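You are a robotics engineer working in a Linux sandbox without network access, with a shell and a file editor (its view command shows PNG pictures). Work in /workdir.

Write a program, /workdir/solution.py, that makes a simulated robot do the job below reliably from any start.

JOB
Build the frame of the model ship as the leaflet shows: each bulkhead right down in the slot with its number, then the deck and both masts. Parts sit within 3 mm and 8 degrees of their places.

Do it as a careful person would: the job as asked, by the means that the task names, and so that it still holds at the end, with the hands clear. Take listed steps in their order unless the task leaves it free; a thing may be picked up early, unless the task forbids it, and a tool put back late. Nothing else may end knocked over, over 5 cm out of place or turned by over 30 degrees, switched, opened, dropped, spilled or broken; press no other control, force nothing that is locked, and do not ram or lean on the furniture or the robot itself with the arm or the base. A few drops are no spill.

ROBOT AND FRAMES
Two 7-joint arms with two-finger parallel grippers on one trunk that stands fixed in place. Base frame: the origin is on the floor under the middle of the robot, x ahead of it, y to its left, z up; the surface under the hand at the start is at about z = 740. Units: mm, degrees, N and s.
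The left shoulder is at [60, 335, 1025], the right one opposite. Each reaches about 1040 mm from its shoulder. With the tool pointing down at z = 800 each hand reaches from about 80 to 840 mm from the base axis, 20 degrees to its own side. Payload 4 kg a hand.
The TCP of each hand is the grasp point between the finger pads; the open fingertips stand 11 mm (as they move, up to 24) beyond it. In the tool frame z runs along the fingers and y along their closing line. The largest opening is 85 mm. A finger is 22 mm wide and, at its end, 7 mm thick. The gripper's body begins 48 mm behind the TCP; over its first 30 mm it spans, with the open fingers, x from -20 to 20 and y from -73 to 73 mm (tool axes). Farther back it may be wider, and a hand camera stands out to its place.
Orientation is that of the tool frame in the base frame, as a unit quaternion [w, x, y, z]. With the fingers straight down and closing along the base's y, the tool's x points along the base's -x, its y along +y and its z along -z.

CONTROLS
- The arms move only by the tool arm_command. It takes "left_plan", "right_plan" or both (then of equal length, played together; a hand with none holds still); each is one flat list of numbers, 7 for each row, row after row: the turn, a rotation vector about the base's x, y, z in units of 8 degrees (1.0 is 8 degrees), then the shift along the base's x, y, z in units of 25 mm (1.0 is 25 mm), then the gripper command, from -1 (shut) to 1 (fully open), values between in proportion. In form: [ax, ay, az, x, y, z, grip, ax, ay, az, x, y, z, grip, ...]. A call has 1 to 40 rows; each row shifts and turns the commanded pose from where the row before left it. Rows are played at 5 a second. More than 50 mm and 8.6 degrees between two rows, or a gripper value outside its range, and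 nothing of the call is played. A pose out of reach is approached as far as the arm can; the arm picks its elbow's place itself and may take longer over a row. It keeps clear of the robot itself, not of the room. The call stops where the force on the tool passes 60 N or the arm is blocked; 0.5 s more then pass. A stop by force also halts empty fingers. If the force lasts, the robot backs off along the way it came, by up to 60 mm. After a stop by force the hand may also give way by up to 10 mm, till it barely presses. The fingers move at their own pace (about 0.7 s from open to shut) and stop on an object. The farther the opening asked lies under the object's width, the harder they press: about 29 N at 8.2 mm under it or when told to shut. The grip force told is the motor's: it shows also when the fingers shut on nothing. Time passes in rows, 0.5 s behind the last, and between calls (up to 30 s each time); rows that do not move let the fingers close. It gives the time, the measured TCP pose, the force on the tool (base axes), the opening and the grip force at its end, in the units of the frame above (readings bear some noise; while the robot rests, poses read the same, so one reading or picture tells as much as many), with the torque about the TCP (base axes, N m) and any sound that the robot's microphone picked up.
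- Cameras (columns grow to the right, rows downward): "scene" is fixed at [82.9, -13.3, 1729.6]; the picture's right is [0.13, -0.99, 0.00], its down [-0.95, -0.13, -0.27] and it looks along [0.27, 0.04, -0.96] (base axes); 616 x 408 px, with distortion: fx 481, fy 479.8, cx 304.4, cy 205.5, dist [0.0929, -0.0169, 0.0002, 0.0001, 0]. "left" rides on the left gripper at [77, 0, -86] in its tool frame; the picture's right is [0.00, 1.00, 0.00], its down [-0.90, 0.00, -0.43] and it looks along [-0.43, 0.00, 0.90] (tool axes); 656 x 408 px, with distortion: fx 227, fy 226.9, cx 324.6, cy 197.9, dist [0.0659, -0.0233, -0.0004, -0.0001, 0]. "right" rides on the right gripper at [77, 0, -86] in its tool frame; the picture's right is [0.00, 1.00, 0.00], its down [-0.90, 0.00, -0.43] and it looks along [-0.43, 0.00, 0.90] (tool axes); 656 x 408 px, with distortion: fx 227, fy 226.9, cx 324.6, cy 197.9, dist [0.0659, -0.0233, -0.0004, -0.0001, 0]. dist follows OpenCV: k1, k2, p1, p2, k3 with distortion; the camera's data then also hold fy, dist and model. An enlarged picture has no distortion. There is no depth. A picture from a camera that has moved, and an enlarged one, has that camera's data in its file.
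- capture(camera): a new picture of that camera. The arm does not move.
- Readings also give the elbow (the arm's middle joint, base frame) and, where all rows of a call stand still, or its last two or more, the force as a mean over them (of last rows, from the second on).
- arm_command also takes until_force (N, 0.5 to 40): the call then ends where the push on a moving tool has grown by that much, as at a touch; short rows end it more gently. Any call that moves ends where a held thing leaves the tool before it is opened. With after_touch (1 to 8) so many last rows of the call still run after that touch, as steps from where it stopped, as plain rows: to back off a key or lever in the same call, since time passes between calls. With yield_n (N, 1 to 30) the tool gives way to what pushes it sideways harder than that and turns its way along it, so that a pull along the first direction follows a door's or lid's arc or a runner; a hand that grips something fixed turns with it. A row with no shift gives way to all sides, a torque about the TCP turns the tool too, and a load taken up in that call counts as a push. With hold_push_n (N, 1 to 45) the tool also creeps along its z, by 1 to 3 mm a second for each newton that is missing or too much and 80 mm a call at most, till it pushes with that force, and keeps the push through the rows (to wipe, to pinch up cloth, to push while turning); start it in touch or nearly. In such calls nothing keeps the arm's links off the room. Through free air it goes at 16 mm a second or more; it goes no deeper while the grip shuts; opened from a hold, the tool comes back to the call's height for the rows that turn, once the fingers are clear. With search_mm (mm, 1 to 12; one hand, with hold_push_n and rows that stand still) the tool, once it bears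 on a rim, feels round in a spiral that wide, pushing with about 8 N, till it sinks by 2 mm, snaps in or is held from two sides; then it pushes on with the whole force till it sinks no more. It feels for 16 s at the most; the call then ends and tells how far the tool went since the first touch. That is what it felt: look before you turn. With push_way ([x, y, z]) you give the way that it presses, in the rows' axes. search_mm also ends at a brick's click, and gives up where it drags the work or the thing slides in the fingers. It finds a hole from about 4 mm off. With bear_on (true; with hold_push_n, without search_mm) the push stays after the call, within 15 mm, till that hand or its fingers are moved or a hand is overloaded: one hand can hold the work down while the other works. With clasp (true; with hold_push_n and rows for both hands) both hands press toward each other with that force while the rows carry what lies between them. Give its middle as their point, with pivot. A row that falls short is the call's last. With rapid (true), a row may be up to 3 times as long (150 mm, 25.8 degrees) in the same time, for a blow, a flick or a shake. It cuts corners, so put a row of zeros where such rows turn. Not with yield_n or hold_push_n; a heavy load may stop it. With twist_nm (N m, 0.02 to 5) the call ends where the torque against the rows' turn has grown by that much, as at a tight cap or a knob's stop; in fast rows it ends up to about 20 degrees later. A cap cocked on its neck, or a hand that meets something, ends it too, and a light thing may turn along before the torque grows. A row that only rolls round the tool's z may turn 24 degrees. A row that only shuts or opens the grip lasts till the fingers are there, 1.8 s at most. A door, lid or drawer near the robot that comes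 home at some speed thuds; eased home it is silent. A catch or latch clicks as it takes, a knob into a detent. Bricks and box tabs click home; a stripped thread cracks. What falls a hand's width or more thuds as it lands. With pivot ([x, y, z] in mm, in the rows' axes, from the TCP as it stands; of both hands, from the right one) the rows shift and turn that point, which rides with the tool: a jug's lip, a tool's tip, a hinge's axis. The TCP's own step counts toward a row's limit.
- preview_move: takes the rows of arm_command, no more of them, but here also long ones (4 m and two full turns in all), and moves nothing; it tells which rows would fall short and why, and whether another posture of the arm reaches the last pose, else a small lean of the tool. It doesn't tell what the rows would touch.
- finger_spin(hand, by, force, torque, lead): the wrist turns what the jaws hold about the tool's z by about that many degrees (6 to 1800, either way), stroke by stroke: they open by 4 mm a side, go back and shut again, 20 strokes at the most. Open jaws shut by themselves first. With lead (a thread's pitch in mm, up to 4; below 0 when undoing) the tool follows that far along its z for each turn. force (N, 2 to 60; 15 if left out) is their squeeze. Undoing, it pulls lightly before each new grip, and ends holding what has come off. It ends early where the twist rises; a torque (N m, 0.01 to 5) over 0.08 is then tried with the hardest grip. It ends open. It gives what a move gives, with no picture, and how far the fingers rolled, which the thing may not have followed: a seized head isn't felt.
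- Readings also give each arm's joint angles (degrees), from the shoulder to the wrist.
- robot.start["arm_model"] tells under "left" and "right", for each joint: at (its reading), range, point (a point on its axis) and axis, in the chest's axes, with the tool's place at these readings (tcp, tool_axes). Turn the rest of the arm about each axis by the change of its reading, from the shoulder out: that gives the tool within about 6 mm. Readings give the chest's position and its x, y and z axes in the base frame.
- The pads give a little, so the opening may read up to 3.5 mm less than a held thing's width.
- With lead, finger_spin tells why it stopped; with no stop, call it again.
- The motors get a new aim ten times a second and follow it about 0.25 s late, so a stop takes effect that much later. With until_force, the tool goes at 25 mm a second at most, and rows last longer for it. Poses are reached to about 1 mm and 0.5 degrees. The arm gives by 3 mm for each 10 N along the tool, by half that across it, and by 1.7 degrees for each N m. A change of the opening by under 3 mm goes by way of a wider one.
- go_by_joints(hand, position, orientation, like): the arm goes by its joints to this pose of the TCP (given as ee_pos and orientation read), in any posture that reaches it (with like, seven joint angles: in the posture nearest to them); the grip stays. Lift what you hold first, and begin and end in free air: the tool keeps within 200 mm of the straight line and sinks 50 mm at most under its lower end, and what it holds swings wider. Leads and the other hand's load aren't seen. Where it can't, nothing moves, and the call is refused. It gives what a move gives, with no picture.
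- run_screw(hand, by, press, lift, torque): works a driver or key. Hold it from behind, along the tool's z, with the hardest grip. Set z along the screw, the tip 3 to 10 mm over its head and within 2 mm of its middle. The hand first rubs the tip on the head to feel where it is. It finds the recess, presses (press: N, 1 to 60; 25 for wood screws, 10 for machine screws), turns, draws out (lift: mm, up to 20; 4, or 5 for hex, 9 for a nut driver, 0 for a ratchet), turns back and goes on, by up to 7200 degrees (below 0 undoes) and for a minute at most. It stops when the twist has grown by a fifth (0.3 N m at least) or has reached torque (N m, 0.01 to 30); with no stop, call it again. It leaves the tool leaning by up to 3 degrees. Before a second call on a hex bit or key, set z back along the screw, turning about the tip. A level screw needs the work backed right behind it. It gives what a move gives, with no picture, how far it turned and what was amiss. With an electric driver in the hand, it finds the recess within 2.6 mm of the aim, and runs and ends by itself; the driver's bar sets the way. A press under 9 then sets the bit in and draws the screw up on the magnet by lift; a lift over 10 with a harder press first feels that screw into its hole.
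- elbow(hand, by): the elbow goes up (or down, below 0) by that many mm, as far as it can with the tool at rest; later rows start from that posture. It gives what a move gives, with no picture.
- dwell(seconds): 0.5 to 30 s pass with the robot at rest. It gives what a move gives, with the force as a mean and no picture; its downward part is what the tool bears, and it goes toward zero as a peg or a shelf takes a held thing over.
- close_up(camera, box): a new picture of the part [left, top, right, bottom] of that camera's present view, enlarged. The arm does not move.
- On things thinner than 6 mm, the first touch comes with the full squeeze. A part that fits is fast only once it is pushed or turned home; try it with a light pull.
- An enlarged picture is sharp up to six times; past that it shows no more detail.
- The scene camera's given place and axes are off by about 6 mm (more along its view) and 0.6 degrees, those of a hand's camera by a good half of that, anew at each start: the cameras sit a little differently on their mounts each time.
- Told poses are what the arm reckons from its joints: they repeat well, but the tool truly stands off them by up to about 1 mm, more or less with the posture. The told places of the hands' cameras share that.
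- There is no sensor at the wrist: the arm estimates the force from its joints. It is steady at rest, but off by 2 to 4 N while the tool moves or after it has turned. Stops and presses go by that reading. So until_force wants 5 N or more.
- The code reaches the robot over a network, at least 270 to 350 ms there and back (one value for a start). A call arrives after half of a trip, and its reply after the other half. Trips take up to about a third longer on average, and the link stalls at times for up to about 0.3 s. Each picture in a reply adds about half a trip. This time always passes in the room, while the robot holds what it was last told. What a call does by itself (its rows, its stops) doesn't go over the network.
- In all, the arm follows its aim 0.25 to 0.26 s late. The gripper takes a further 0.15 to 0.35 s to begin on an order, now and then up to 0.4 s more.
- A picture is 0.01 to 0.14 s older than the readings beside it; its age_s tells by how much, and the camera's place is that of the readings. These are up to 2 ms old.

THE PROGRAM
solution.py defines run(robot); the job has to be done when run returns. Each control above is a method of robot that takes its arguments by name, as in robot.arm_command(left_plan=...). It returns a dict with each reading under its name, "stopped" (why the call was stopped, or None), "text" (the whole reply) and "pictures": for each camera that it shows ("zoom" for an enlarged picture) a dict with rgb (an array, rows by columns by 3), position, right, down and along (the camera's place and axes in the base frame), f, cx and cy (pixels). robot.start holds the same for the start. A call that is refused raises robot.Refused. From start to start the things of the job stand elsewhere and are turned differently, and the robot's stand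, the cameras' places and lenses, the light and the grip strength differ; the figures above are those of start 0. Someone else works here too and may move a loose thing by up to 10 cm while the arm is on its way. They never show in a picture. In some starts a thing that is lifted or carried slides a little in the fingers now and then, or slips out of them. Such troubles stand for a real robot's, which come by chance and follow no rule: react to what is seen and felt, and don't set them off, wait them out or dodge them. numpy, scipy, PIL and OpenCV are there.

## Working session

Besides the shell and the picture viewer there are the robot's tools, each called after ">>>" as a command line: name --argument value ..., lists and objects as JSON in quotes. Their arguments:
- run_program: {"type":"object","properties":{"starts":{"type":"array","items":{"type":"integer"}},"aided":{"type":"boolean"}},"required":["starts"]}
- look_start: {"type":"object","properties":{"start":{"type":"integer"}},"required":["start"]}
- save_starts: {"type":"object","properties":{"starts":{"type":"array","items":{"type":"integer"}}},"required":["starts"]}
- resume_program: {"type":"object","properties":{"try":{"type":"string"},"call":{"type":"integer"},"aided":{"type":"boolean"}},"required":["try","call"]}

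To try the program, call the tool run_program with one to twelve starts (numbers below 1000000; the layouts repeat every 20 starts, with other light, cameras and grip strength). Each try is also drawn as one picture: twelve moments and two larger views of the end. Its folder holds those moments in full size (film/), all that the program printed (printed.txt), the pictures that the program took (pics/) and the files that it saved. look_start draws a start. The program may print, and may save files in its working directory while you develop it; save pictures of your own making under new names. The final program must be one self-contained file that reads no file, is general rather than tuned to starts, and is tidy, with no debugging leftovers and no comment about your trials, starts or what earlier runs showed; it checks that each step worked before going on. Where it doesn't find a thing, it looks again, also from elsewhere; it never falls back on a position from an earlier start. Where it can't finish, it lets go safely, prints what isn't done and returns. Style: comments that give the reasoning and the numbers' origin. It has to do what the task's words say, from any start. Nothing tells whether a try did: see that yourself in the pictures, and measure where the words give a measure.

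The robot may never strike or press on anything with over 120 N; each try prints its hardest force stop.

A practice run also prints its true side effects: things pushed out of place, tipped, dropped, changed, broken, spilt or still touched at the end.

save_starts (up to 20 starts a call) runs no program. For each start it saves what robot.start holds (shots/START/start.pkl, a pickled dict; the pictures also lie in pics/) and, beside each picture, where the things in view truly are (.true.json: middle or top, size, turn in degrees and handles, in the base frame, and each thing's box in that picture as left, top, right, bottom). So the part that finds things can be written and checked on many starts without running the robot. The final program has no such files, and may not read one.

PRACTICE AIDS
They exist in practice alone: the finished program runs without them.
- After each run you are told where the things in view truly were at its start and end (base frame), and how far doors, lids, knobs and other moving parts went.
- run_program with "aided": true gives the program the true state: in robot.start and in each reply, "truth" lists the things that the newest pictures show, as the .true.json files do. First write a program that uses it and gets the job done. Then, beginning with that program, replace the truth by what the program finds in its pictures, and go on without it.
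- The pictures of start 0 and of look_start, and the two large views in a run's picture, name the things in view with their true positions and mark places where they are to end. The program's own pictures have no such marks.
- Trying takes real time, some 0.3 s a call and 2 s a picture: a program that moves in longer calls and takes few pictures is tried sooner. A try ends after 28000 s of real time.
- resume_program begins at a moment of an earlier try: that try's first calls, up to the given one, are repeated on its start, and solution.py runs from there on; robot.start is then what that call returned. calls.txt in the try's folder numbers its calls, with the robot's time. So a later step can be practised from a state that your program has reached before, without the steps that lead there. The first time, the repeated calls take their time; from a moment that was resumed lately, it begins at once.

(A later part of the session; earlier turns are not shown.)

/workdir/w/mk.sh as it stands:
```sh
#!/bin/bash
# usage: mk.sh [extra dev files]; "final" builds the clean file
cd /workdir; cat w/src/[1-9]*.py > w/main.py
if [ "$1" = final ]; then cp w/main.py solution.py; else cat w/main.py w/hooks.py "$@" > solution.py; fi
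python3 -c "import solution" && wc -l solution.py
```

```bash
cd /workdir; tail -c +29001 w/src/5_job.py; cat w/hooks.py w/drop.py
```

```text
, hand.grip)
                return True
            if tool is None:
                break
            if not placed or norm(turn_of(inv(tool) @ hand.aim)) > 15:
                self.park(hand.other)
                self.travel(hand, at(z=hover + 50) @ tool)
                self.watch(hand, tool, range(0, hover + 60, 10))
            elif abs(height - hover) < 4 and sideways < 2.5 and tilt < 2.5:
                hand.move(at(z=hover) @ tool, at(z=-5) @ tool, step=5, until_force=TOUCH)
            else:
                rise = at(z=max(0, hover - height)) @ hand.aim
                hand.move(rise, at(z=max(hover, height)) @ tool, at(z=hover) @ tool, step=20)
            placed = self.board_stands(self.see_held(hand))
        return False

    def bring_home(self):
        for attempt in range(5):
            try:
                if self.set_in(self.holder):
                    return
                self.hand_over(self.holder)
            except Setback:
                if not self.holder or attempt > 1:
                    raise
        raise Setback("it would not go down into its place")

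    def put_down(self, hand, place):
        """Lowers the held piece where it was taken from, till it touches, and lets it go."""
        tool = place @ inv(hand.grip.T)
        if hand.strain(tool) > 60:
            tool = hand.upright(*place[:3, 3] + (0, 0, 40))
        self.park(hand.other)
        self.station(hand, tool)
        hand.move(at(z=-150) @ hand.aim, step=5, until_force=TOUCH)
        self.let_go(hand, hand.grip)

    def install(self, piece):
        """Finds, takes and sets in the piece until it is seen to sit right."""
        good = GOOD
        for _ in range(7):
            try:
                self.find(piece)
                if self.misfit(piece) < good:
                    return True
                if self.misfit(piece) < ALLOWED:
                    good = ALLOWED  # one more try at doing it better is enough
                origin = piece.T
                if not self.take(piece):
                    if self.nudge(piece):
                        continue
                    print(f"{piece.name}: there is no room for the fingers around it")
                    break
                self.bring_home()
                views = [hand.look(piece.centre, min(piece.radius + 15, 120)) for hand in self.hands]
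                if self.see_resting(piece, views) and self.misfit(piece) < good:
                    return True
            except Setback as reason:
                print(f"{piece.name}: {reason}")
                if self.holder:
                    self.put_down(self.holder, origin)
        return False

    def review(self, pieces):
        """Looks the ship over from both ends; what no longer sits right is no longer done."""
        views = []
        for hand in self.hands:
            self.park(hand)
        for hand in self.hands:
            self.station(hand, self.board.T @ hand.upright(-20, hand.side * 170, 150))
            views += [hand.look(apply(self.board.T, (0, hand.side * y, z)), radius)
                      for y, z, radius in ((100, 60, 80), (10, 100, 110))]
        for piece in pieces:
            if piece in self.done and not (self.see_resting(piece, views) and self.misfit(piece) < ALLOWED):
                self.done.remove(piece)

    def build(self):
        self.find_board()
        self.calibrate()
        for stage in (self.bulkheads, [self.deck], self.masts):
            # A piece that is hemmed in may be easy to get at once the others are out of the racks.
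            for _ in range(3):
                self.done.update(piece for piece in stage if piece not in self.done and self.install(piece))
                self.review(stage)
                if self.done.issuperset(stage):
                    break
            else:
                return

    def withdraw(self):
        for hand in self.hands:
            if hand.piece:
                hand.move(at(z=-400) @ hand.aim, step=10, until_force=TOUCH)
                self.let_go(hand, hand.grip)
        for hand in self.hands:
            hand.unwind()


def run(robot):
    builder = Builder(robot)
    try:
        builder.build()
    except (Setback, robot.Refused) as reason:
        print(f"Stopped: {reason}")
    builder.withdraw()
    left = [piece.name for piece in builder.pieces if piece not in builder.done]
    print("Not done: " + ", ".join(left) if left else "The ship's frame is built.")


# ===================== DEV HOOKS =====================
import pickle as _pk, traceback as _tb, time as _tm
np.set_printoptions(precision=1,suppress=True,linewidth=200)
_S={'n':0,'b':None,'log':None,'truth':None}
def _L(*a):
    b=_S['b']; t=b.hands[0].readings.get('t') if b and hasattr(b,'hands') else 0
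    _pr(t,*a,file=_S['log'],flush=True)
import builtins as _bi
_pr=_bi.print
_said=[]
def print(*a):
    _L('SAY',*a)
    if a not in _said and len(_said)<8 or a[0][:3] in('Not','The','Sto','Tra'): _pr(*a)
    _said.append(a)
def _p6(T): return np.r_[T[:3,3],turn_of(T)]
def _rel(T):
    b=_S['b']; return T if b.board.T is None else inv(b.board.T)@T
def _tr(piece):
    T=_S['b'].hands[0].readings.get('truth') or []
    for t in T:
        if t['name']==piece.name or (t['name']=='bulkhead' and piece.name[:4]=='bulk' and t['size'][1]==BULKHEADS[int(piece.name[-1])][0]):
            return f"TRUE d={piece.centre-t['centre']} tilt {t['tilt']} yaw {t['yaw']}"
    return ''
def _wrap(cls,name,after=None,before=None):
    f=getattr(cls,name,None)
    if f is None: return
    def g(self,*a,**k):
        if before: before(self,*a,**k)
        try: r=f(self,*a,**k)
        except Exception as e:
            _L('  EXC in',name,repr(e))
            if name=='move': after(self,None,*a,**k)
            raise
        if after: after(self,r,*a,**k)
        return r
    setattr(cls,name,g)
def _mv(h,r,*poses,**k):
    R=h.readings; T=_rel(poses[-1]); m=inv(poses[-1])@h.T
    ex=[x[:120] for x in R['text'].split('\n') if not x.startswith(('left_','right_','t:','chest','truth','left joints','right joints')) and 'as was asked' not in x and 'rows' not in x[:5]]
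    _L('  mv',h.name[0],T[:3,3],'hd',int(h.heading(poses[-1])),'z',np.round(T[:3,2]*100).astype(int),'ok' if r else 'SHORT',h.T[:3,3]-poses[-1][:3,3],round(norm(turn_of(m)),1),'F',R[h.name+'_wrist_force'],'w',h.width,np.round(R[h.name+'_joint angles']).astype(int),'UF' if 'until_force' in k else '',ex or '')
_wrap(Hand,'move',_mv)
_vi=View.__init__
def _vinit(self,picture,mount,hands):
    _vi(self,picture,mount,hands); b=_S['b']; _S['n']+=1; self.id=_S['n']
    R=b.hands[0].readings
    p=dict(picture); p['rgb']=cv2.imencode('.png',np.asarray(p['rgb']))[1]
    p.update(cam=next((h.name for h in b.hands if h.mount is mount),'scene'),state={k:v for k,v in R.items() if k not in('pictures','arm_model','truth')},truth=R.get('truth'),
             mounts={h.name:h.mount.T for h in b.hands},things={t.name:t.T for t in b.things})
    _pk.dump(p,open(f'v{self.id:03d}.pkl','wb'))
View.__init__=_vinit
def _loc(b,r,piece,views,*a,**k):
    _L('LOC',piece.name,[v.id for v in views],'OK' if r else 'FAIL','agr',[round(float(agreement(piece,[v],b.things)),2) for v in views],'brd',round(float(agreement(b.board,views,b.things)),2),'off',_p6(b.offset(piece)),'misfit',round(b.misfit(piece),1),'B',_p6(b.board.T)[[0,1,2,5]],_tr(piece))
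_wrap(Builder,'locate',_loc)
for _n in('install','take','set_in','put_down','find_board','calibrate','hunt','hand_over','inspect','review','nudge'):
    _wrap(Builder,_n,before=(lambda n:lambda b,*a,**k:_L('==',n,*[getattr(x,'name','') for x in a]))(_n))
_wrap(Builder,'close_on',before=lambda b,h,p,g:_L('== close_on',h.name,'tips',apply(g.T,(0,0,tip_length(g.width))),'z',g.T[:3,2],g.width,round(g.rank)))
_wrap(Builder,'calibrate',lambda b,r:_L('CAL',_p6(b.board.T),[_p6(h.mount.T) for h in b.hands],[_rel(p.T)[:2,3].round().astype(int).tolist() for p in b.pieces]))
_wrap(Builder,'__init__',before=lambda b,r:_S.update(b=b))
def _pk_after(b,r,piece,spot,views):
    _L('PICK',piece.name,r,[v.id for v in views],'at',apply(inv(b.board.T),piece.centre),'agr',round(agreement(piece,views,b.things),2),'ny',round(piece.T[2,1],2),_tr(piece))
    _pk.dump(dict(name=piece.name,ids=[v.id for v in views],spot=spot,T=piece.T,ok=r),open(f'hunt{views[0].id:03d}.pkl','wb'))
_wrap(Builder,'pick_out',_pk_after)
_srch=search
def search(thing,guesses,*a,**k):
    t=_tm.process_time(); r=_srch(thing,guesses,*a,**k); np.size(guesses)//16==20000 and _L('  search',thing.name); return r
_run=run
def run(robot):
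    _S['log']=open('log.txt','w')
    try: _run(robot)
    except Exception: _L(_tb.format_exc()); print(_tb.format_exc()[-400:])
    _L('END cpu',round(_tm.process_time()),'views',_S['n'])


# ===================== DEV: deliberate drops =====================
import os as _os
_rng=np.random.default_rng(); _dropped=set()
_P={'b':0.6,'d':0.4,'s':0.5,'t':0.5}
_close=Builder.close_on
def _close_drop(b,hand,piece,grip):
    _close(b,hand,piece,grip)
    if piece.name in _dropped: return
    _dropped.add(piece.name)
    if _rng.random()>_P[piece.name[0]]: return
    tool=b.seat_for(hand,piece,hand.grip)
    if tool is None: return
    a0=hand.aim; up=at(z=45)@a0; r1=hand.rows([up],15,8.3); hand.aim=up
    r2=hand.rows(b.route(hand,at(z=piece.entry+59)@tool),40,8.3); hand.aim=a0
    rows=np.vstack([r1,r2,np.zeros((3,7))]); rows[:,6]=-1
    k=_rng.integers(0,len(rows)-3); rows[k:,6]=(grip.width+6)/42.5-1; rows=rows[:k+3]
    hand.readings.update(b.robot.arm_command(**{hand.name+'_plan':rows.ravel().tolist()})); hand.aim=hand.T
    _L('DROP',piece.name,'row',k,'of',len(r1)+len(r2),_rel(hand.T)[:3,3])
    piece.T=hand.T@inv(hand.grip.T)
    hand.move(at(z=50)@hand.aim,opening=grip.width+6); hand.fingers(0)
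Builder.close_on=_close_drop
```

```bash
cd /workdir; w/mk.sh; ls runs | tail -5; df -h /workdir | tail -1
```

```text
1489 solution.py
010_start5
010_start7
010_start8
011_start5
012_start5
/dev/vda        252G  3.5G   78G   5% /
```

>>> run_program --starts '[101,102,103,104,105,106,107,108]'

```text
start 101: the program ran to its end; ended at 517 s after 327 calls; force stops 0; side effects: none; picture: runs/013_start101/film.png
truly, at the start (base frame, mm): bulkhead middle [435.0, 268.0, 796.0], turned 0.0 degrees; bulkhead middle [539.0, -268.0, 794.0], turned 0.0 degrees; bulkhead middle [383.0, -268.0, 793.0], turned 0.0 degrees; bulkhead middle [487.0, 268.0, 792.0], turned 0.0 degrees; bulkhead middle [487.0, -268.0, 793.0], turned 0.0 degrees; bulkhead middle [383.0, 268.0, 793.0], turned 0.0 degrees; bulkhead middle [539.0, 268.0, 794.0], turned 0.0 degrees; bulkhead middle [435.0, -268.0, 796.0], turned 0.0 degrees; deck middle [353.0, -1.0, 768.0], turned -90.0 degrees; tall mast middle [315.0, 215.0, 819.0], turned -90.0 degrees; short mast middle [315.0, -215.0, 805.0], turned -90.0 degrees; keel middle [493.0, 0.0, 798.0], turned -90.0 degrees; ship project board middle [425.0, 0.0, 770.0], turned -90.0 degrees; ship leaflet middle [711.0, -77.0, 873.0], turned -89.0 degrees
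truly, at the end (base frame, mm): bulkhead middle [491.0, 134.0, 814.0], turned -90.0 degrees; bulkhead middle [491.0, 96.0, 812.0], turned 90.0 degrees; bulkhead middle [491.0, 58.0, 811.0], turned 90.0 degrees; bulkhead middle [491.0, 20.0, 810.0], turned -90.0 degrees; bulkhead middle [491.0, -18.0, 811.0], turned 91.0 degrees; bulkhead middle [492.0, -56.0, 811.0], turned -90.0 degrees; bulkhead middle [491.0, -94.0, 812.0], turned -90.0 degrees; bulkhead middle [492.0, -132.0, 814.0], turned 90.0 degrees; deck middle [491.0, -5.0, 838.0], turned -90.0 degrees; tall mast middle [491.0, 39.0, 869.0], turned -90.0 degrees; short mast middle [491.0, -75.0, 855.0], turned -90.0 degrees; keel middle [491.0, 1.0, 798.0], turned -90.0 degrees; ship leaflet middle [711.0, -77.0, 873.0], turned -89.0 degrees
truly, parts that move: brown carton left wall turns from 90 (shut) to 0 (open) degrees: 2 at the start, 2 to 2 on the way, 2 at the end; brown carton left bottom flap turns from 90 (shut) to 0 (open) degrees: 0 at the start, 0 to 0 on the way, 0 at the end; brown carton left top flap turns from 90 (shut) to 0 (open) degrees: 0 at the start, 0 to 0 on the way, 0 at the end
The ship's frame is built.

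start 102: the program ran to its end; ended at 533 s after 327 calls; force stops 0; side effects: none; picture: runs/013_start102/film.png
truly, at the start (base frame, mm): bulkhead middle [385.0, 268.0, 796.0], turned 0.0 degrees; bulkhead middle [489.0, -268.0, 794.0], turned 0.0 degrees; bulkhead middle [333.0, -268.0, 793.0], turned 0.0 degrees; bulkhead middle [437.0, 268.0, 792.0], turned 0.0 degrees; bulkhead middle [437.0, -268.0, 793.0], turned 0.0 degrees; bulkhead middle [333.0, 268.0, 793.0], turned 0.0 degrees; bulkhead middle [489.0, 268.0, 794.0], turned 0.0 degrees; bulkhead middle [385.0, -268.0, 796.0], turned 0.0 degrees; deck middle [303.0, -1.0, 768.0], turned -90.0 degrees; tall mast middle [265.0, 215.0, 819.0], turned -90.0 degrees; short mast middle [265.0, -215.0, 805.0], turned -90.0 degrees; ship leaflet middle [684.0, 19.0, 873.0], turned -86.0 degrees; keel middle [443.0, 0.0, 798.0], turned -90.0 degrees; ship project board middle [375.0, 0.0, 770.0], turned -90.0 degrees; red tape gun middle [619.0, -556.0, 769.0], turned 10.0 degrees
truly, at the end (base frame, mm): bulkhead middle [443.0, 133.0, 814.0], turned -90.0 degrees; bulkhead middle [443.0, 95.0, 812.0], turned 90.0 degrees; bulkhead middle [443.0, 57.0, 811.0], turned 90.0 degrees; bulkhead middle [443.0, 19.0, 810.0], turned -90.0 degrees; bulkhead middle [443.0, -19.0, 811.0], turned 90.0 degrees; bulkhead middle [443.0, -57.0, 811.0], turned -90.0 degrees; bulkhead middle [443.0, -95.0, 812.0], turned -90.0 degrees; bulkhead middle [443.0, -133.0, 814.0], turned 90.0 degrees; deck middle [442.0, -6.0, 838.0], turned -90.0 degrees; tall mast middle [443.0, 38.0, 869.0], turned -90.0 degrees; short mast middle [443.0, -76.0, 855.0], turned -90.0 degrees; keel middle [443.0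, 0.0, 798.0], turned -90.0 degrees
truly, parts that move: brown carton left wall turns from 90 (shut) to 0 (open) degrees: 2 at the start, 2 to 2 on the way, 2 at the end; brown carton left top flap turns from 90 (shut) to 0 (open) degrees: 0 at the start, 0 to 0 on the way, 0 at the end
The ship's frame is built.

start 103: the program ran to its end; ended at 583 s after 347 calls; force stops 0; side effects: none; picture: runs/013_start103/film.png
truly, at the start (base frame, mm): bulkhead middle [435.0, 218.0, 796.0], turned 0.0 degrees; bulkhead middle [539.0, -318.0, 794.0], turned 0.0 degrees; bulkhead middle [383.0, -318.0, 793.0], turned 0.0 degrees; bulkhead middle [487.0, 218.0, 792.0], turned 0.0 degrees; bulkhead middle [487.0, -318.0, 793.0], turned 0.0 degrees; bulkhead middle [383.0, 218.0, 793.0], turned 0.0 degrees; bulkhead middle [539.0, 218.0, 794.0], turned 0.0 degrees; bulkhead middle [435.0, -318.0, 796.0], turned 0.0 degrees; deck middle [353.0, -51.0, 768.0], turned -90.0 degrees; tall mast middle [315.0, 165.0, 819.0], turned -90.0 degrees; short mast middle [315.0, -265.0, 805.0], turned -90.0 degrees; keel middle [493.0, -50.0, 798.0], turned -90.0 degrees; ship project board middle [425.0, -50.0, 770.0], turned -90.0 degrees; ship leaflet middle [701.0, -119.0, 873.0], turned -95.0 degrees
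truly, at the end (base frame, mm): bulkhead middle [493.0, 83.0, 814.0], turned -90.0 degrees; bulkhead middle [493.0, 45.0, 812.0], turned 90.0 degrees; bulkhead middle [493.0, 7.0, 811.0], turned 90.0 degrees; bulkhead middle [493.0, -31.0, 810.0], turned -90.0 degrees; bulkhead middle [493.0, -69.0, 811.0], turned 90.0 degrees; bulkhead middle [493.0, -107.0, 811.0], turned -90.0 degrees; bulkhead middle [493.0, -145.0, 812.0], turned -90.0 degrees; bulkhead middle [493.0, -183.0, 814.0], turned 90.0 degrees; deck middle [493.0, -57.0, 838.0], turned -90.0 degrees; tall mast middle [492.0, -12.0, 869.0], turned -90.0 degrees; short mast middle [492.0, -126.0, 855.0], turned -90.0 degrees; keel middle [493.0, -50.0, 798.0], turned -90.0 degrees; ship project board middle [425.0, -50.0, 770.0], turned -90.0 degrees; ship leaflet middle [701.0, -119.0, 873.0], turned -95.0 degrees
truly, parts that move: brown carton left wall turns from 90 (shut) to 0 (open) degrees: 2 at the start, 2 to 2 on the way, 2 at the end; brown carton left bottom flap turns from 90 (shut) to 0 (open) degrees: 0 at the start, 0 to 0 on the way, 0 at the end; brown carton left top flap turns from 90 (shut) to 0 (open) degrees: 0 at the start, 0 to 0 on the way, 0 at the end
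bulkhead 6: it slipped out of the fingers
The ship's frame is built.

start 104: the program ran to its end; ended at 536 s after 345 calls; force stops 0; side effects: none; picture: runs/013_start104/film.png
truly, at the start (base frame, mm): bulkhead middle [435.0, 318.0, 796.0], turned 0.0 degrees; bulkhead middle [539.0, -218.0, 794.0], turned 0.0 degrees; bulkhead middle [383.0, -218.0, 793.0], turned 0.0 degrees; bulkhead middle [487.0, 318.0, 792.0], turned 0.0 degrees; bulkhead middle [487.0, -218.0, 793.0], turned 0.0 degrees; bulkhead middle [383.0, 318.0, 793.0], turned 0.0 degrees; bulkhead middle [539.0, 318.0, 794.0], turned 0.0 degrees; bulkhead middle [435.0, -218.0, 796.0], turned 0.0 degrees; deck middle [353.0, 49.0, 768.0], turned -90.0 degrees; tall mast middle [315.0, 265.0, 819.0], turned -90.0 degrees; short mast middle [315.0, -165.0, 805.0], turned -90.0 degrees; keel middle [493.0, 50.0, 798.0], turned -90.0 degrees; ship leaflet middle [723.0, 49.0, 873.0], turned -100.0 degrees; ship project board middle [425.0, 50.0, 770.0], turned -90.0 degrees
truly, at the end (base frame, mm): bulkhead middle [492.0, 183.0, 814.0], turned -90.0 degrees; bulkhead middle [492.0, 145.0, 812.0], turned 90.0 degrees; bulkhead middle [492.0, 107.0, 811.0], turned 90.0 degrees; bulkhead middle [492.0, 69.0, 810.0], turned -90.0 degrees; bulkhead middle [492.0, 31.0, 811.0], turned 90.0 degrees; bulkhead middle [492.0, -7.0, 811.0], turned -90.0 degrees; bulkhead middle [492.0, -45.0, 812.0], turned -90.0 degrees; bulkhead middle [492.0, -83.0, 814.0], turned 89.0 degrees; deck middle [492.0, 43.0, 838.0], turned -90.0 degrees; tall mast middle [492.0, 88.0, 869.0], turned -91.0 degrees; short mast middle [492.0, -26.0, 855.0], turned -90.0 degrees; keel middle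 [492.0, 50.0, 798.0], turned -90.0 degrees; ship project board middle [425.0, 50.0, 770.0], turned -90.0 degrees
truly, parts that move: brown carton left wall turns from 90 (shut) to 0 (open) degrees: 2 at the start, 2 to 2 on the way, 2 at the end; brown carton left bottom flap turns from 90 (shut) to 0 (open) degrees: 0 at the start, 0 to 0 on the way, 0 at the end; brown carton left top flap turns from 90 (shut) to 0 (open) degrees: 0 at the start, 0 to 0 on the way, 0 at the end
The ship's frame is built.

start 105: the program ran to its end; ended at 530 s after 338 calls; force stops 0; side effects: none; picture: runs/013_start105/film.png
truly, at the start (base frame, mm): bulkhead middle [385.0, 318.0, 796.0], turned 0.0 degrees; bulkhead middle [489.0, -218.0, 794.0], turned 0.0 degrees; bulkhead middle [333.0, -218.0, 793.0], turned 0.0 degrees; bulkhead middle [437.0, 318.0, 792.0], turned 0.0 degrees; bulkhead middle [437.0, -218.0, 793.0], turned 0.0 degrees; bulkhead middle [333.0, 318.0, 793.0], turned 0.0 degrees; bulkhead middle [489.0, 318.0, 794.0], turned 0.0 degrees; bulkhead middle [385.0, -218.0, 796.0], turned 0.0 degrees; deck middle [303.0, 49.0, 768.0], turned -90.0 degrees; tall mast middle [265.0, 265.0, 819.0], turned -90.0 degrees; short mast middle [265.0, -165.0, 805.0], turned -90.0 degrees; ship leaflet middle [655.0, 33.0, 873.0], turned -87.0 degrees; keel middle [443.0, 50.0, 798.0], turned -90.0 degrees; ship project board middle [375.0, 50.0, 770.0], turned -90.0 degrees; red tape gun middle [619.0, -506.0, 769.0], turned 10.0 degrees
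truly, at the end (base frame, mm): bulkhead middle [441.0, 183.0, 814.0], turned -90.0 degrees; bulkhead middle [441.0, 145.0, 812.0], turned 90.0 degrees; bulkhead middle [442.0, 107.0, 811.0], turned 90.0 degrees; bulkhead middle [442.0, 69.0, 810.0], turned -90.0 degrees; bulkhead middle [442.0, 31.0, 811.0], turned 90.0 degrees; bulkhead middle [442.0, -7.0, 811.0], turned -90.0 degrees; bulkhead middle [442.0, -45.0, 812.0], turned -90.0 degrees; bulkhead middle [442.0, -83.0, 814.0], turned 90.0 degrees; deck middle [442.0, 44.0, 838.0], turned -90.0 degrees; tall mast middle [441.0, 88.0, 869.0], turned -90.0 degrees; short mast middle [442.0, -26.0, 855.0], turned -90.0 degrees; keel middle [442.0, 50.0, 798.0], turned -90.0 degrees; ship project board middle [374.0, 50.0, 770.0], turned -90.0 degrees; ship leaflet middle [655.0, 33.0, 873.0], turned -87.0 degrees
truly, parts that move: brown carton left top flap turns from 90 (shut) to 0 (open) degrees: 0 at the start, 0 to 0 on the way, 0 at the end; brown carton left wall turns from 90 (shut) to 0 (open) degrees: 2 at the start, 2 to 2 on the way, 2 at the end; brown carton left bottom flap turns from 90 (shut) to 0 (open) degrees: 0 at the start, 0 to 0 on the way, 0 at the end
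The ship's frame is built.

start 106: the program ran to its end; ended at 513 s after 327 calls; force stops 0; side effects: none; picture: runs/013_start106/film.png
truly, at the start (base frame, mm): bulkhead middle [385.0, 268.0, 796.0], turned 0.0 degrees; bulkhead middle [489.0, -268.0, 794.0], turned 0.0 degrees; bulkhead middle [333.0, -268.0, 793.0], turned 0.0 degrees; bulkhead middle [437.0, 268.0, 792.0], turned 0.0 degrees; bulkhead middle [437.0, -268.0, 793.0], turned 0.0 degrees; bulkhead middle [333.0, 268.0, 793.0], turned 0.0 degrees; bulkhead middle [489.0, 268.0, 794.0], turned 0.0 degrees; bulkhead middle [385.0, -268.0, 796.0], turned 0.0 degrees; deck middle [303.0, -1.0, 768.0], turned -90.0 degrees; tall mast middle [265.0, 215.0, 819.0], turned -90.0 degrees; short mast middle [265.0, -215.0, 805.0], turned -90.0 degrees; keel middle [443.0, 0.0, 798.0], turned -90.0 degrees; ship project board middle [375.0, 0.0, 770.0], turned -90.0 degrees; ship leaflet middle [687.0, -36.0, 873.0], turned -96.0 degrees; red tape gun middle [619.0, -556.0, 769.0], turned 10.0 degrees
truly, at the end (base frame, mm): bulkhead middle [442.0, 133.0, 814.0], turned -90.0 degrees; bulkhead middle [442.0, 95.0, 812.0], turned 90.0 degrees; bulkhead middle [442.0, 57.0, 811.0], turned 90.0 degrees; bulkhead middle [442.0, 19.0, 810.0], turned -90.0 degrees; bulkhead middle [442.0, -19.0, 811.0], turned 90.0 degrees; bulkhead middle [442.0, -57.0, 811.0], turned -90.0 degrees; bulkhead middle [442.0, -95.0, 812.0], turned -90.0 degrees; bulkhead middle [442.0, -133.0, 814.0], turned 90.0 degrees; deck middle [442.0, -7.0, 838.0], turned -90.0 degrees; tall mast middle [442.0, 37.0, 869.0], turned -90.0 degrees; short mast middle [442.0, -76.0, 855.0], turned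 -91.0 degrees; keel middle [442.0, 0.0, 798.0], turned -90.0 degrees
truly, parts that move: brown carton left wall turns from 90 (shut) to 0 (open) degrees: 2 at the start, 2 to 2 on the way, 2 at the end; brown carton left top flap turns from 90 (shut) to 0 (open) degrees: 0 at the start, 0 to 0 on the way, 0 at the end
The ship's frame is built.

start 107: the program ran to its end; ended at 507 s after 331 calls; force stops 0; side effects: none; picture: runs/013_start107/film.png
truly, at the start (base frame, mm): bulkhead middle [385.0, 368.0, 796.0], turned 0.0 degrees; bulkhead middle [489.0, -168.0, 794.0], turned 0.0 degrees; bulkhead middle [333.0, -168.0, 793.0], turned 0.0 degrees; bulkhead middle [437.0, 368.0, 792.0], turned 0.0 degrees; bulkhead middle [437.0, -168.0, 793.0], turned 0.0 degrees; bulkhead middle [333.0, 368.0, 793.0], turned 0.0 degrees; bulkhead middle [489.0, 368.0, 794.0], turned 0.0 degrees; bulkhead middle [385.0, -168.0, 796.0], turned 0.0 degrees; deck middle [303.0, 99.0, 768.0], turned -90.0 degrees; tall mast middle [265.0, 315.0, 819.0], turned -90.0 degrees; short mast middle [265.0, -115.0, 805.0], turned -90.0 degrees; ship leaflet middle [650.0, 4.0, 873.0], turned -94.0 degrees; keel middle [443.0, 100.0, 798.0], turned -90.0 degrees; ship project board middle [375.0, 100.0, 770.0], turned -90.0 degrees
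truly, at the end (base frame, mm): bulkhead middle [442.0, 233.0, 814.0], turned -91.0 degrees; bulkhead middle [442.0, 195.0, 812.0], turned 90.0 degrees; bulkhead middle [442.0, 157.0, 811.0], turned 90.0 degrees; bulkhead middle [442.0, 119.0, 810.0], turned -90.0 degrees; bulkhead middle [442.0, 81.0, 811.0], turned 90.0 degrees; bulkhead middle [442.0, 43.0, 811.0], turned -90.0 degrees; bulkhead middle [442.0, 5.0, 812.0], turned -90.0 degrees; bulkhead middle [442.0, -33.0, 814.0], turned 90.0 degrees; deck middle [442.0, 93.0, 838.0], turned -90.0 degrees; tall mast middle [442.0, 138.0, 869.0], turned -89.0 degrees; short mast middle [442.0, 23.0, 855.0], turned -91.0 degrees; keel middle [442.0, 100.0, 798.0], turned -90.0 degrees; ship project board middle [375.0, 100.0, 770.0], turned -90.0 degrees
truly, parts that move: brown carton left top flap turns from 90 (shut) to 0 (open) degrees: 0 at the start, 0 to 0 on the way, 0 at the end; brown carton left wall turns from 90 (shut) to 0 (open) degrees: 2 at the start, 2 to 2 on the way, 2 at the end
The ship's frame is built.

start 108: the program ran to its end; ended at 517 s after 329 calls; force stops 0; side effects: none; picture: runs/013_start108/film.png
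truly, at the start (base frame, mm): bulkhead middle [485.0, 268.0, 796.0], turned 0.0 degrees; bulkhead middle [589.0, -268.0, 794.0], turned 0.0 degrees; bulkhead middle [433.0, -268.0, 793.0], turned 0.0 degrees; bulkhead middle [537.0, 268.0, 792.0], turned 0.0 degrees; bulkhead middle [537.0, -268.0, 793.0], turned 0.0 degrees; bulkhead middle [433.0, 268.0, 793.0], turned 0.0 degrees; bulkhead middle [589.0, 268.0, 794.0], turned 0.0 degrees; bulkhead middle [485.0, -268.0, 796.0], turned 0.0 degrees; deck middle [403.0, -1.0, 768.0], turned -90.0 degrees; tall mast middle [365.0, 215.0, 819.0], turned -90.0 degrees; short mast middle [365.0, -215.0, 805.0], turned -90.0 degrees; keel middle [543.0, 0.0, 798.0], turned -90.0 degrees; ship project board middle [475.0, 0.0, 770.0], turned -90.0 degrees; ship leaflet middle [762.0, -110.0, 873.0], turned -82.0 degrees
truly, at the end (base frame, mm): bulkhead middle [543.0, 133.0, 814.0], turned -90.0 degrees; bulkhead middle [543.0, 95.0, 812.0], turned 90.0 degrees; bulkhead middle [543.0, 57.0, 811.0], turned 90.0 degrees; bulkhead middle [543.0, 19.0, 810.0], turned -90.0 degrees; bulkhead middle [543.0, -19.0, 811.0], turned 90.0 degrees; bulkhead middle [543.0, -57.0, 811.0], turned -90.0 degrees; bulkhead middle [543.0, -95.0, 812.0], turned -90.0 degrees; bulkhead middle [543.0, -133.0, 814.0], turned 89.0 degrees; deck middle [543.0, -6.0, 838.0], turned -90.0 degrees; tall mast middle [543.0, 38.0, 869.0], turned -89.0 degrees; short mast middle [543.0, -76.0, 855.0], turned -90.0 degrees
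truly, parts that move: brown carton left bottom flap turns from 90 (shut) to 0 (open) degrees: 0 at the start, 0 to 0 on the way, 0 at the end; brown carton left wall turns from 90 (shut) to 0 (open) degrees: 2 at the start, 2 to 2 on the way, 2 at the end
The ship's frame is built.
```

```bash
cd /workdir; mkdir -p w/bak; cp -r w/src w/bak/src_013; for d in runs/013_*; do echo $d; grep -E "SAY|EXC|PICK|FAIL|SHORT.*UF.*xx|END|search|== (hunt|hand_over|nudge|put_down|find_board)" $d/log.txt | cut -c1-200; done; ls runs/013_start103
```

```text
runs/013_start101
0.0 == find_board
9.0   search leaflet
370.3   search bulkhead 8
516.5 SAY The ship's frame is built.
516.5 END cpu 33 views 136
runs/013_start102
0.0 == find_board
10.4   search leaflet
382.3   search bulkhead 8
466.8   search short mast
532.4 SAY The ship's frame is built.
532.4 END cpu 34 views 136
runs/013_start103
0.0 == find_board
9.8   search leaflet
263.6   EXC in move Setback('it slipped out of the fingers')
263.6   EXC in set_in Setback('it slipped out of the fingers')
263.6 SAY bulkhead 6: it slipped out of the fingers
263.6 == hunt bulkhead 6
275.6 PICK bulkhead 6 True [67, 68, 69, 70] at [-91.2 206.2  29.7] agr 0.58 ny 0.0 
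432.9   search bulkhead 8
553.0   search tall mast
582.6 SAY The ship's frame is built.
582.6 END cpu 69 views 142
runs/013_start104
0.0 == find_board
8.9   search leaflet
366.6   search bulkhead 8
535.8 SAY The ship's frame is built.
535.8 END cpu 35 views 148
runs/013_start105
0.0 == find_board
8.9   search leaflet
378.7   search bulkhead 8
529.7 SAY The ship's frame is built.
529.7 END cpu 34 views 142
runs/013_start106
0.0 == find_board
9.3   search leaflet
366.9   search bulkhead 8
485.6   search tall mast
513.3 SAY The ship's frame is built.
513.3 END cpu 34 views 136
runs/013_start107
0.0 == find_board
8.6   search leaflet
362.1   search bulkhead 8
447.6   search short mast
506.4 SAY The ship's frame is built.
506.4 END cpu 35 views 136
runs/013_start108
0.0 == find_board
9.1   search leaflet
517.2 SAY The ship's frame is built.
517.2 END cpu 31 views 136
calls.txt
film
film.png
hunt067.pkl
log.txt
pics
printed.txt
solution.py
v001.pkl
v002.pkl
v003.pkl
v004.pkl
v005.pkl
v006.pkl
v007.pkl
v008.pkl
v009.pkl
v010.pkl
v011.pkl
v012.pkl
v013.pkl
v014.pkl
v015.pkl
v016.pkl
v017.pkl
v018.pkl
v019.pkl
v020.pkl
v021.pkl
v022.pkl
v023.pkl
v024.pkl
v025.pkl
v026.pkl
v027.pkl
v028.pkl
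v029.pkl
v030.pkl
v031.pkl
v032.pkl
v033.pkl
v034.pkl
v035.pkl
v036.pkl
v037.pkl
v038.pkl
v039.pkl
v040.pkl
v041.pkl
v042.pkl
v043.pkl
v044.pkl
v045.pkl
v046.pkl
v047.pkl
v048.pkl
v049.pkl
v050.pkl
v051.pkl
v052.pkl
v053.pkl
v054.pkl
v055.pkl
v056.pkl
v057.pkl
v058.pkl
v059.pkl
v060.pkl
v061.pkl
v062.pkl
v063.pkl
v064.pkl
v065.pkl
v066.pkl
v067.pkl
v068.pkl
v069.pkl
v070.pkl
v071.pkl
v072.pkl
v073.pkl
v074.pkl
v075.pkl
v076.pkl
v077.pkl
v078.pkl
v079.pkl
v080.pkl
v081.pkl
v082.pkl
v083.pkl
v084.pkl
v085.pkl
v086.pkl
v087.pkl
v088.pkl
v089.pkl
v090.pkl
v091.pkl
v092.pkl
v093.pkl
v094.pkl
v095.pkl
v096.pkl
v097.pkl
v098.pkl
v099.pkl
v100.pkl
v101.pkl
v102.pkl
v103.pkl
v104.pkl
v105.pkl
v106.pkl
v107.pkl
v108.pkl
v109.pkl
v110.pkl
v111.pkl
v112.pkl
v113.pkl
v114.pkl
v115.pkl
v116.pkl
v117.pkl
v118.pkl
v119.pkl
v120.pkl
v121.pkl
v122.pkl
v123.pkl
v124.pkl
v125.pkl
v126.pkl
v127.pkl
v128.pkl
v129.pkl
v130.pkl
v131.pkl
v132.pkl
v133.pkl
v134.pkl
v135.pkl
v136.pkl
v137.pkl
v138.pkl
v139.pkl
v140.pkl
v141.pkl
v142.pkl
```

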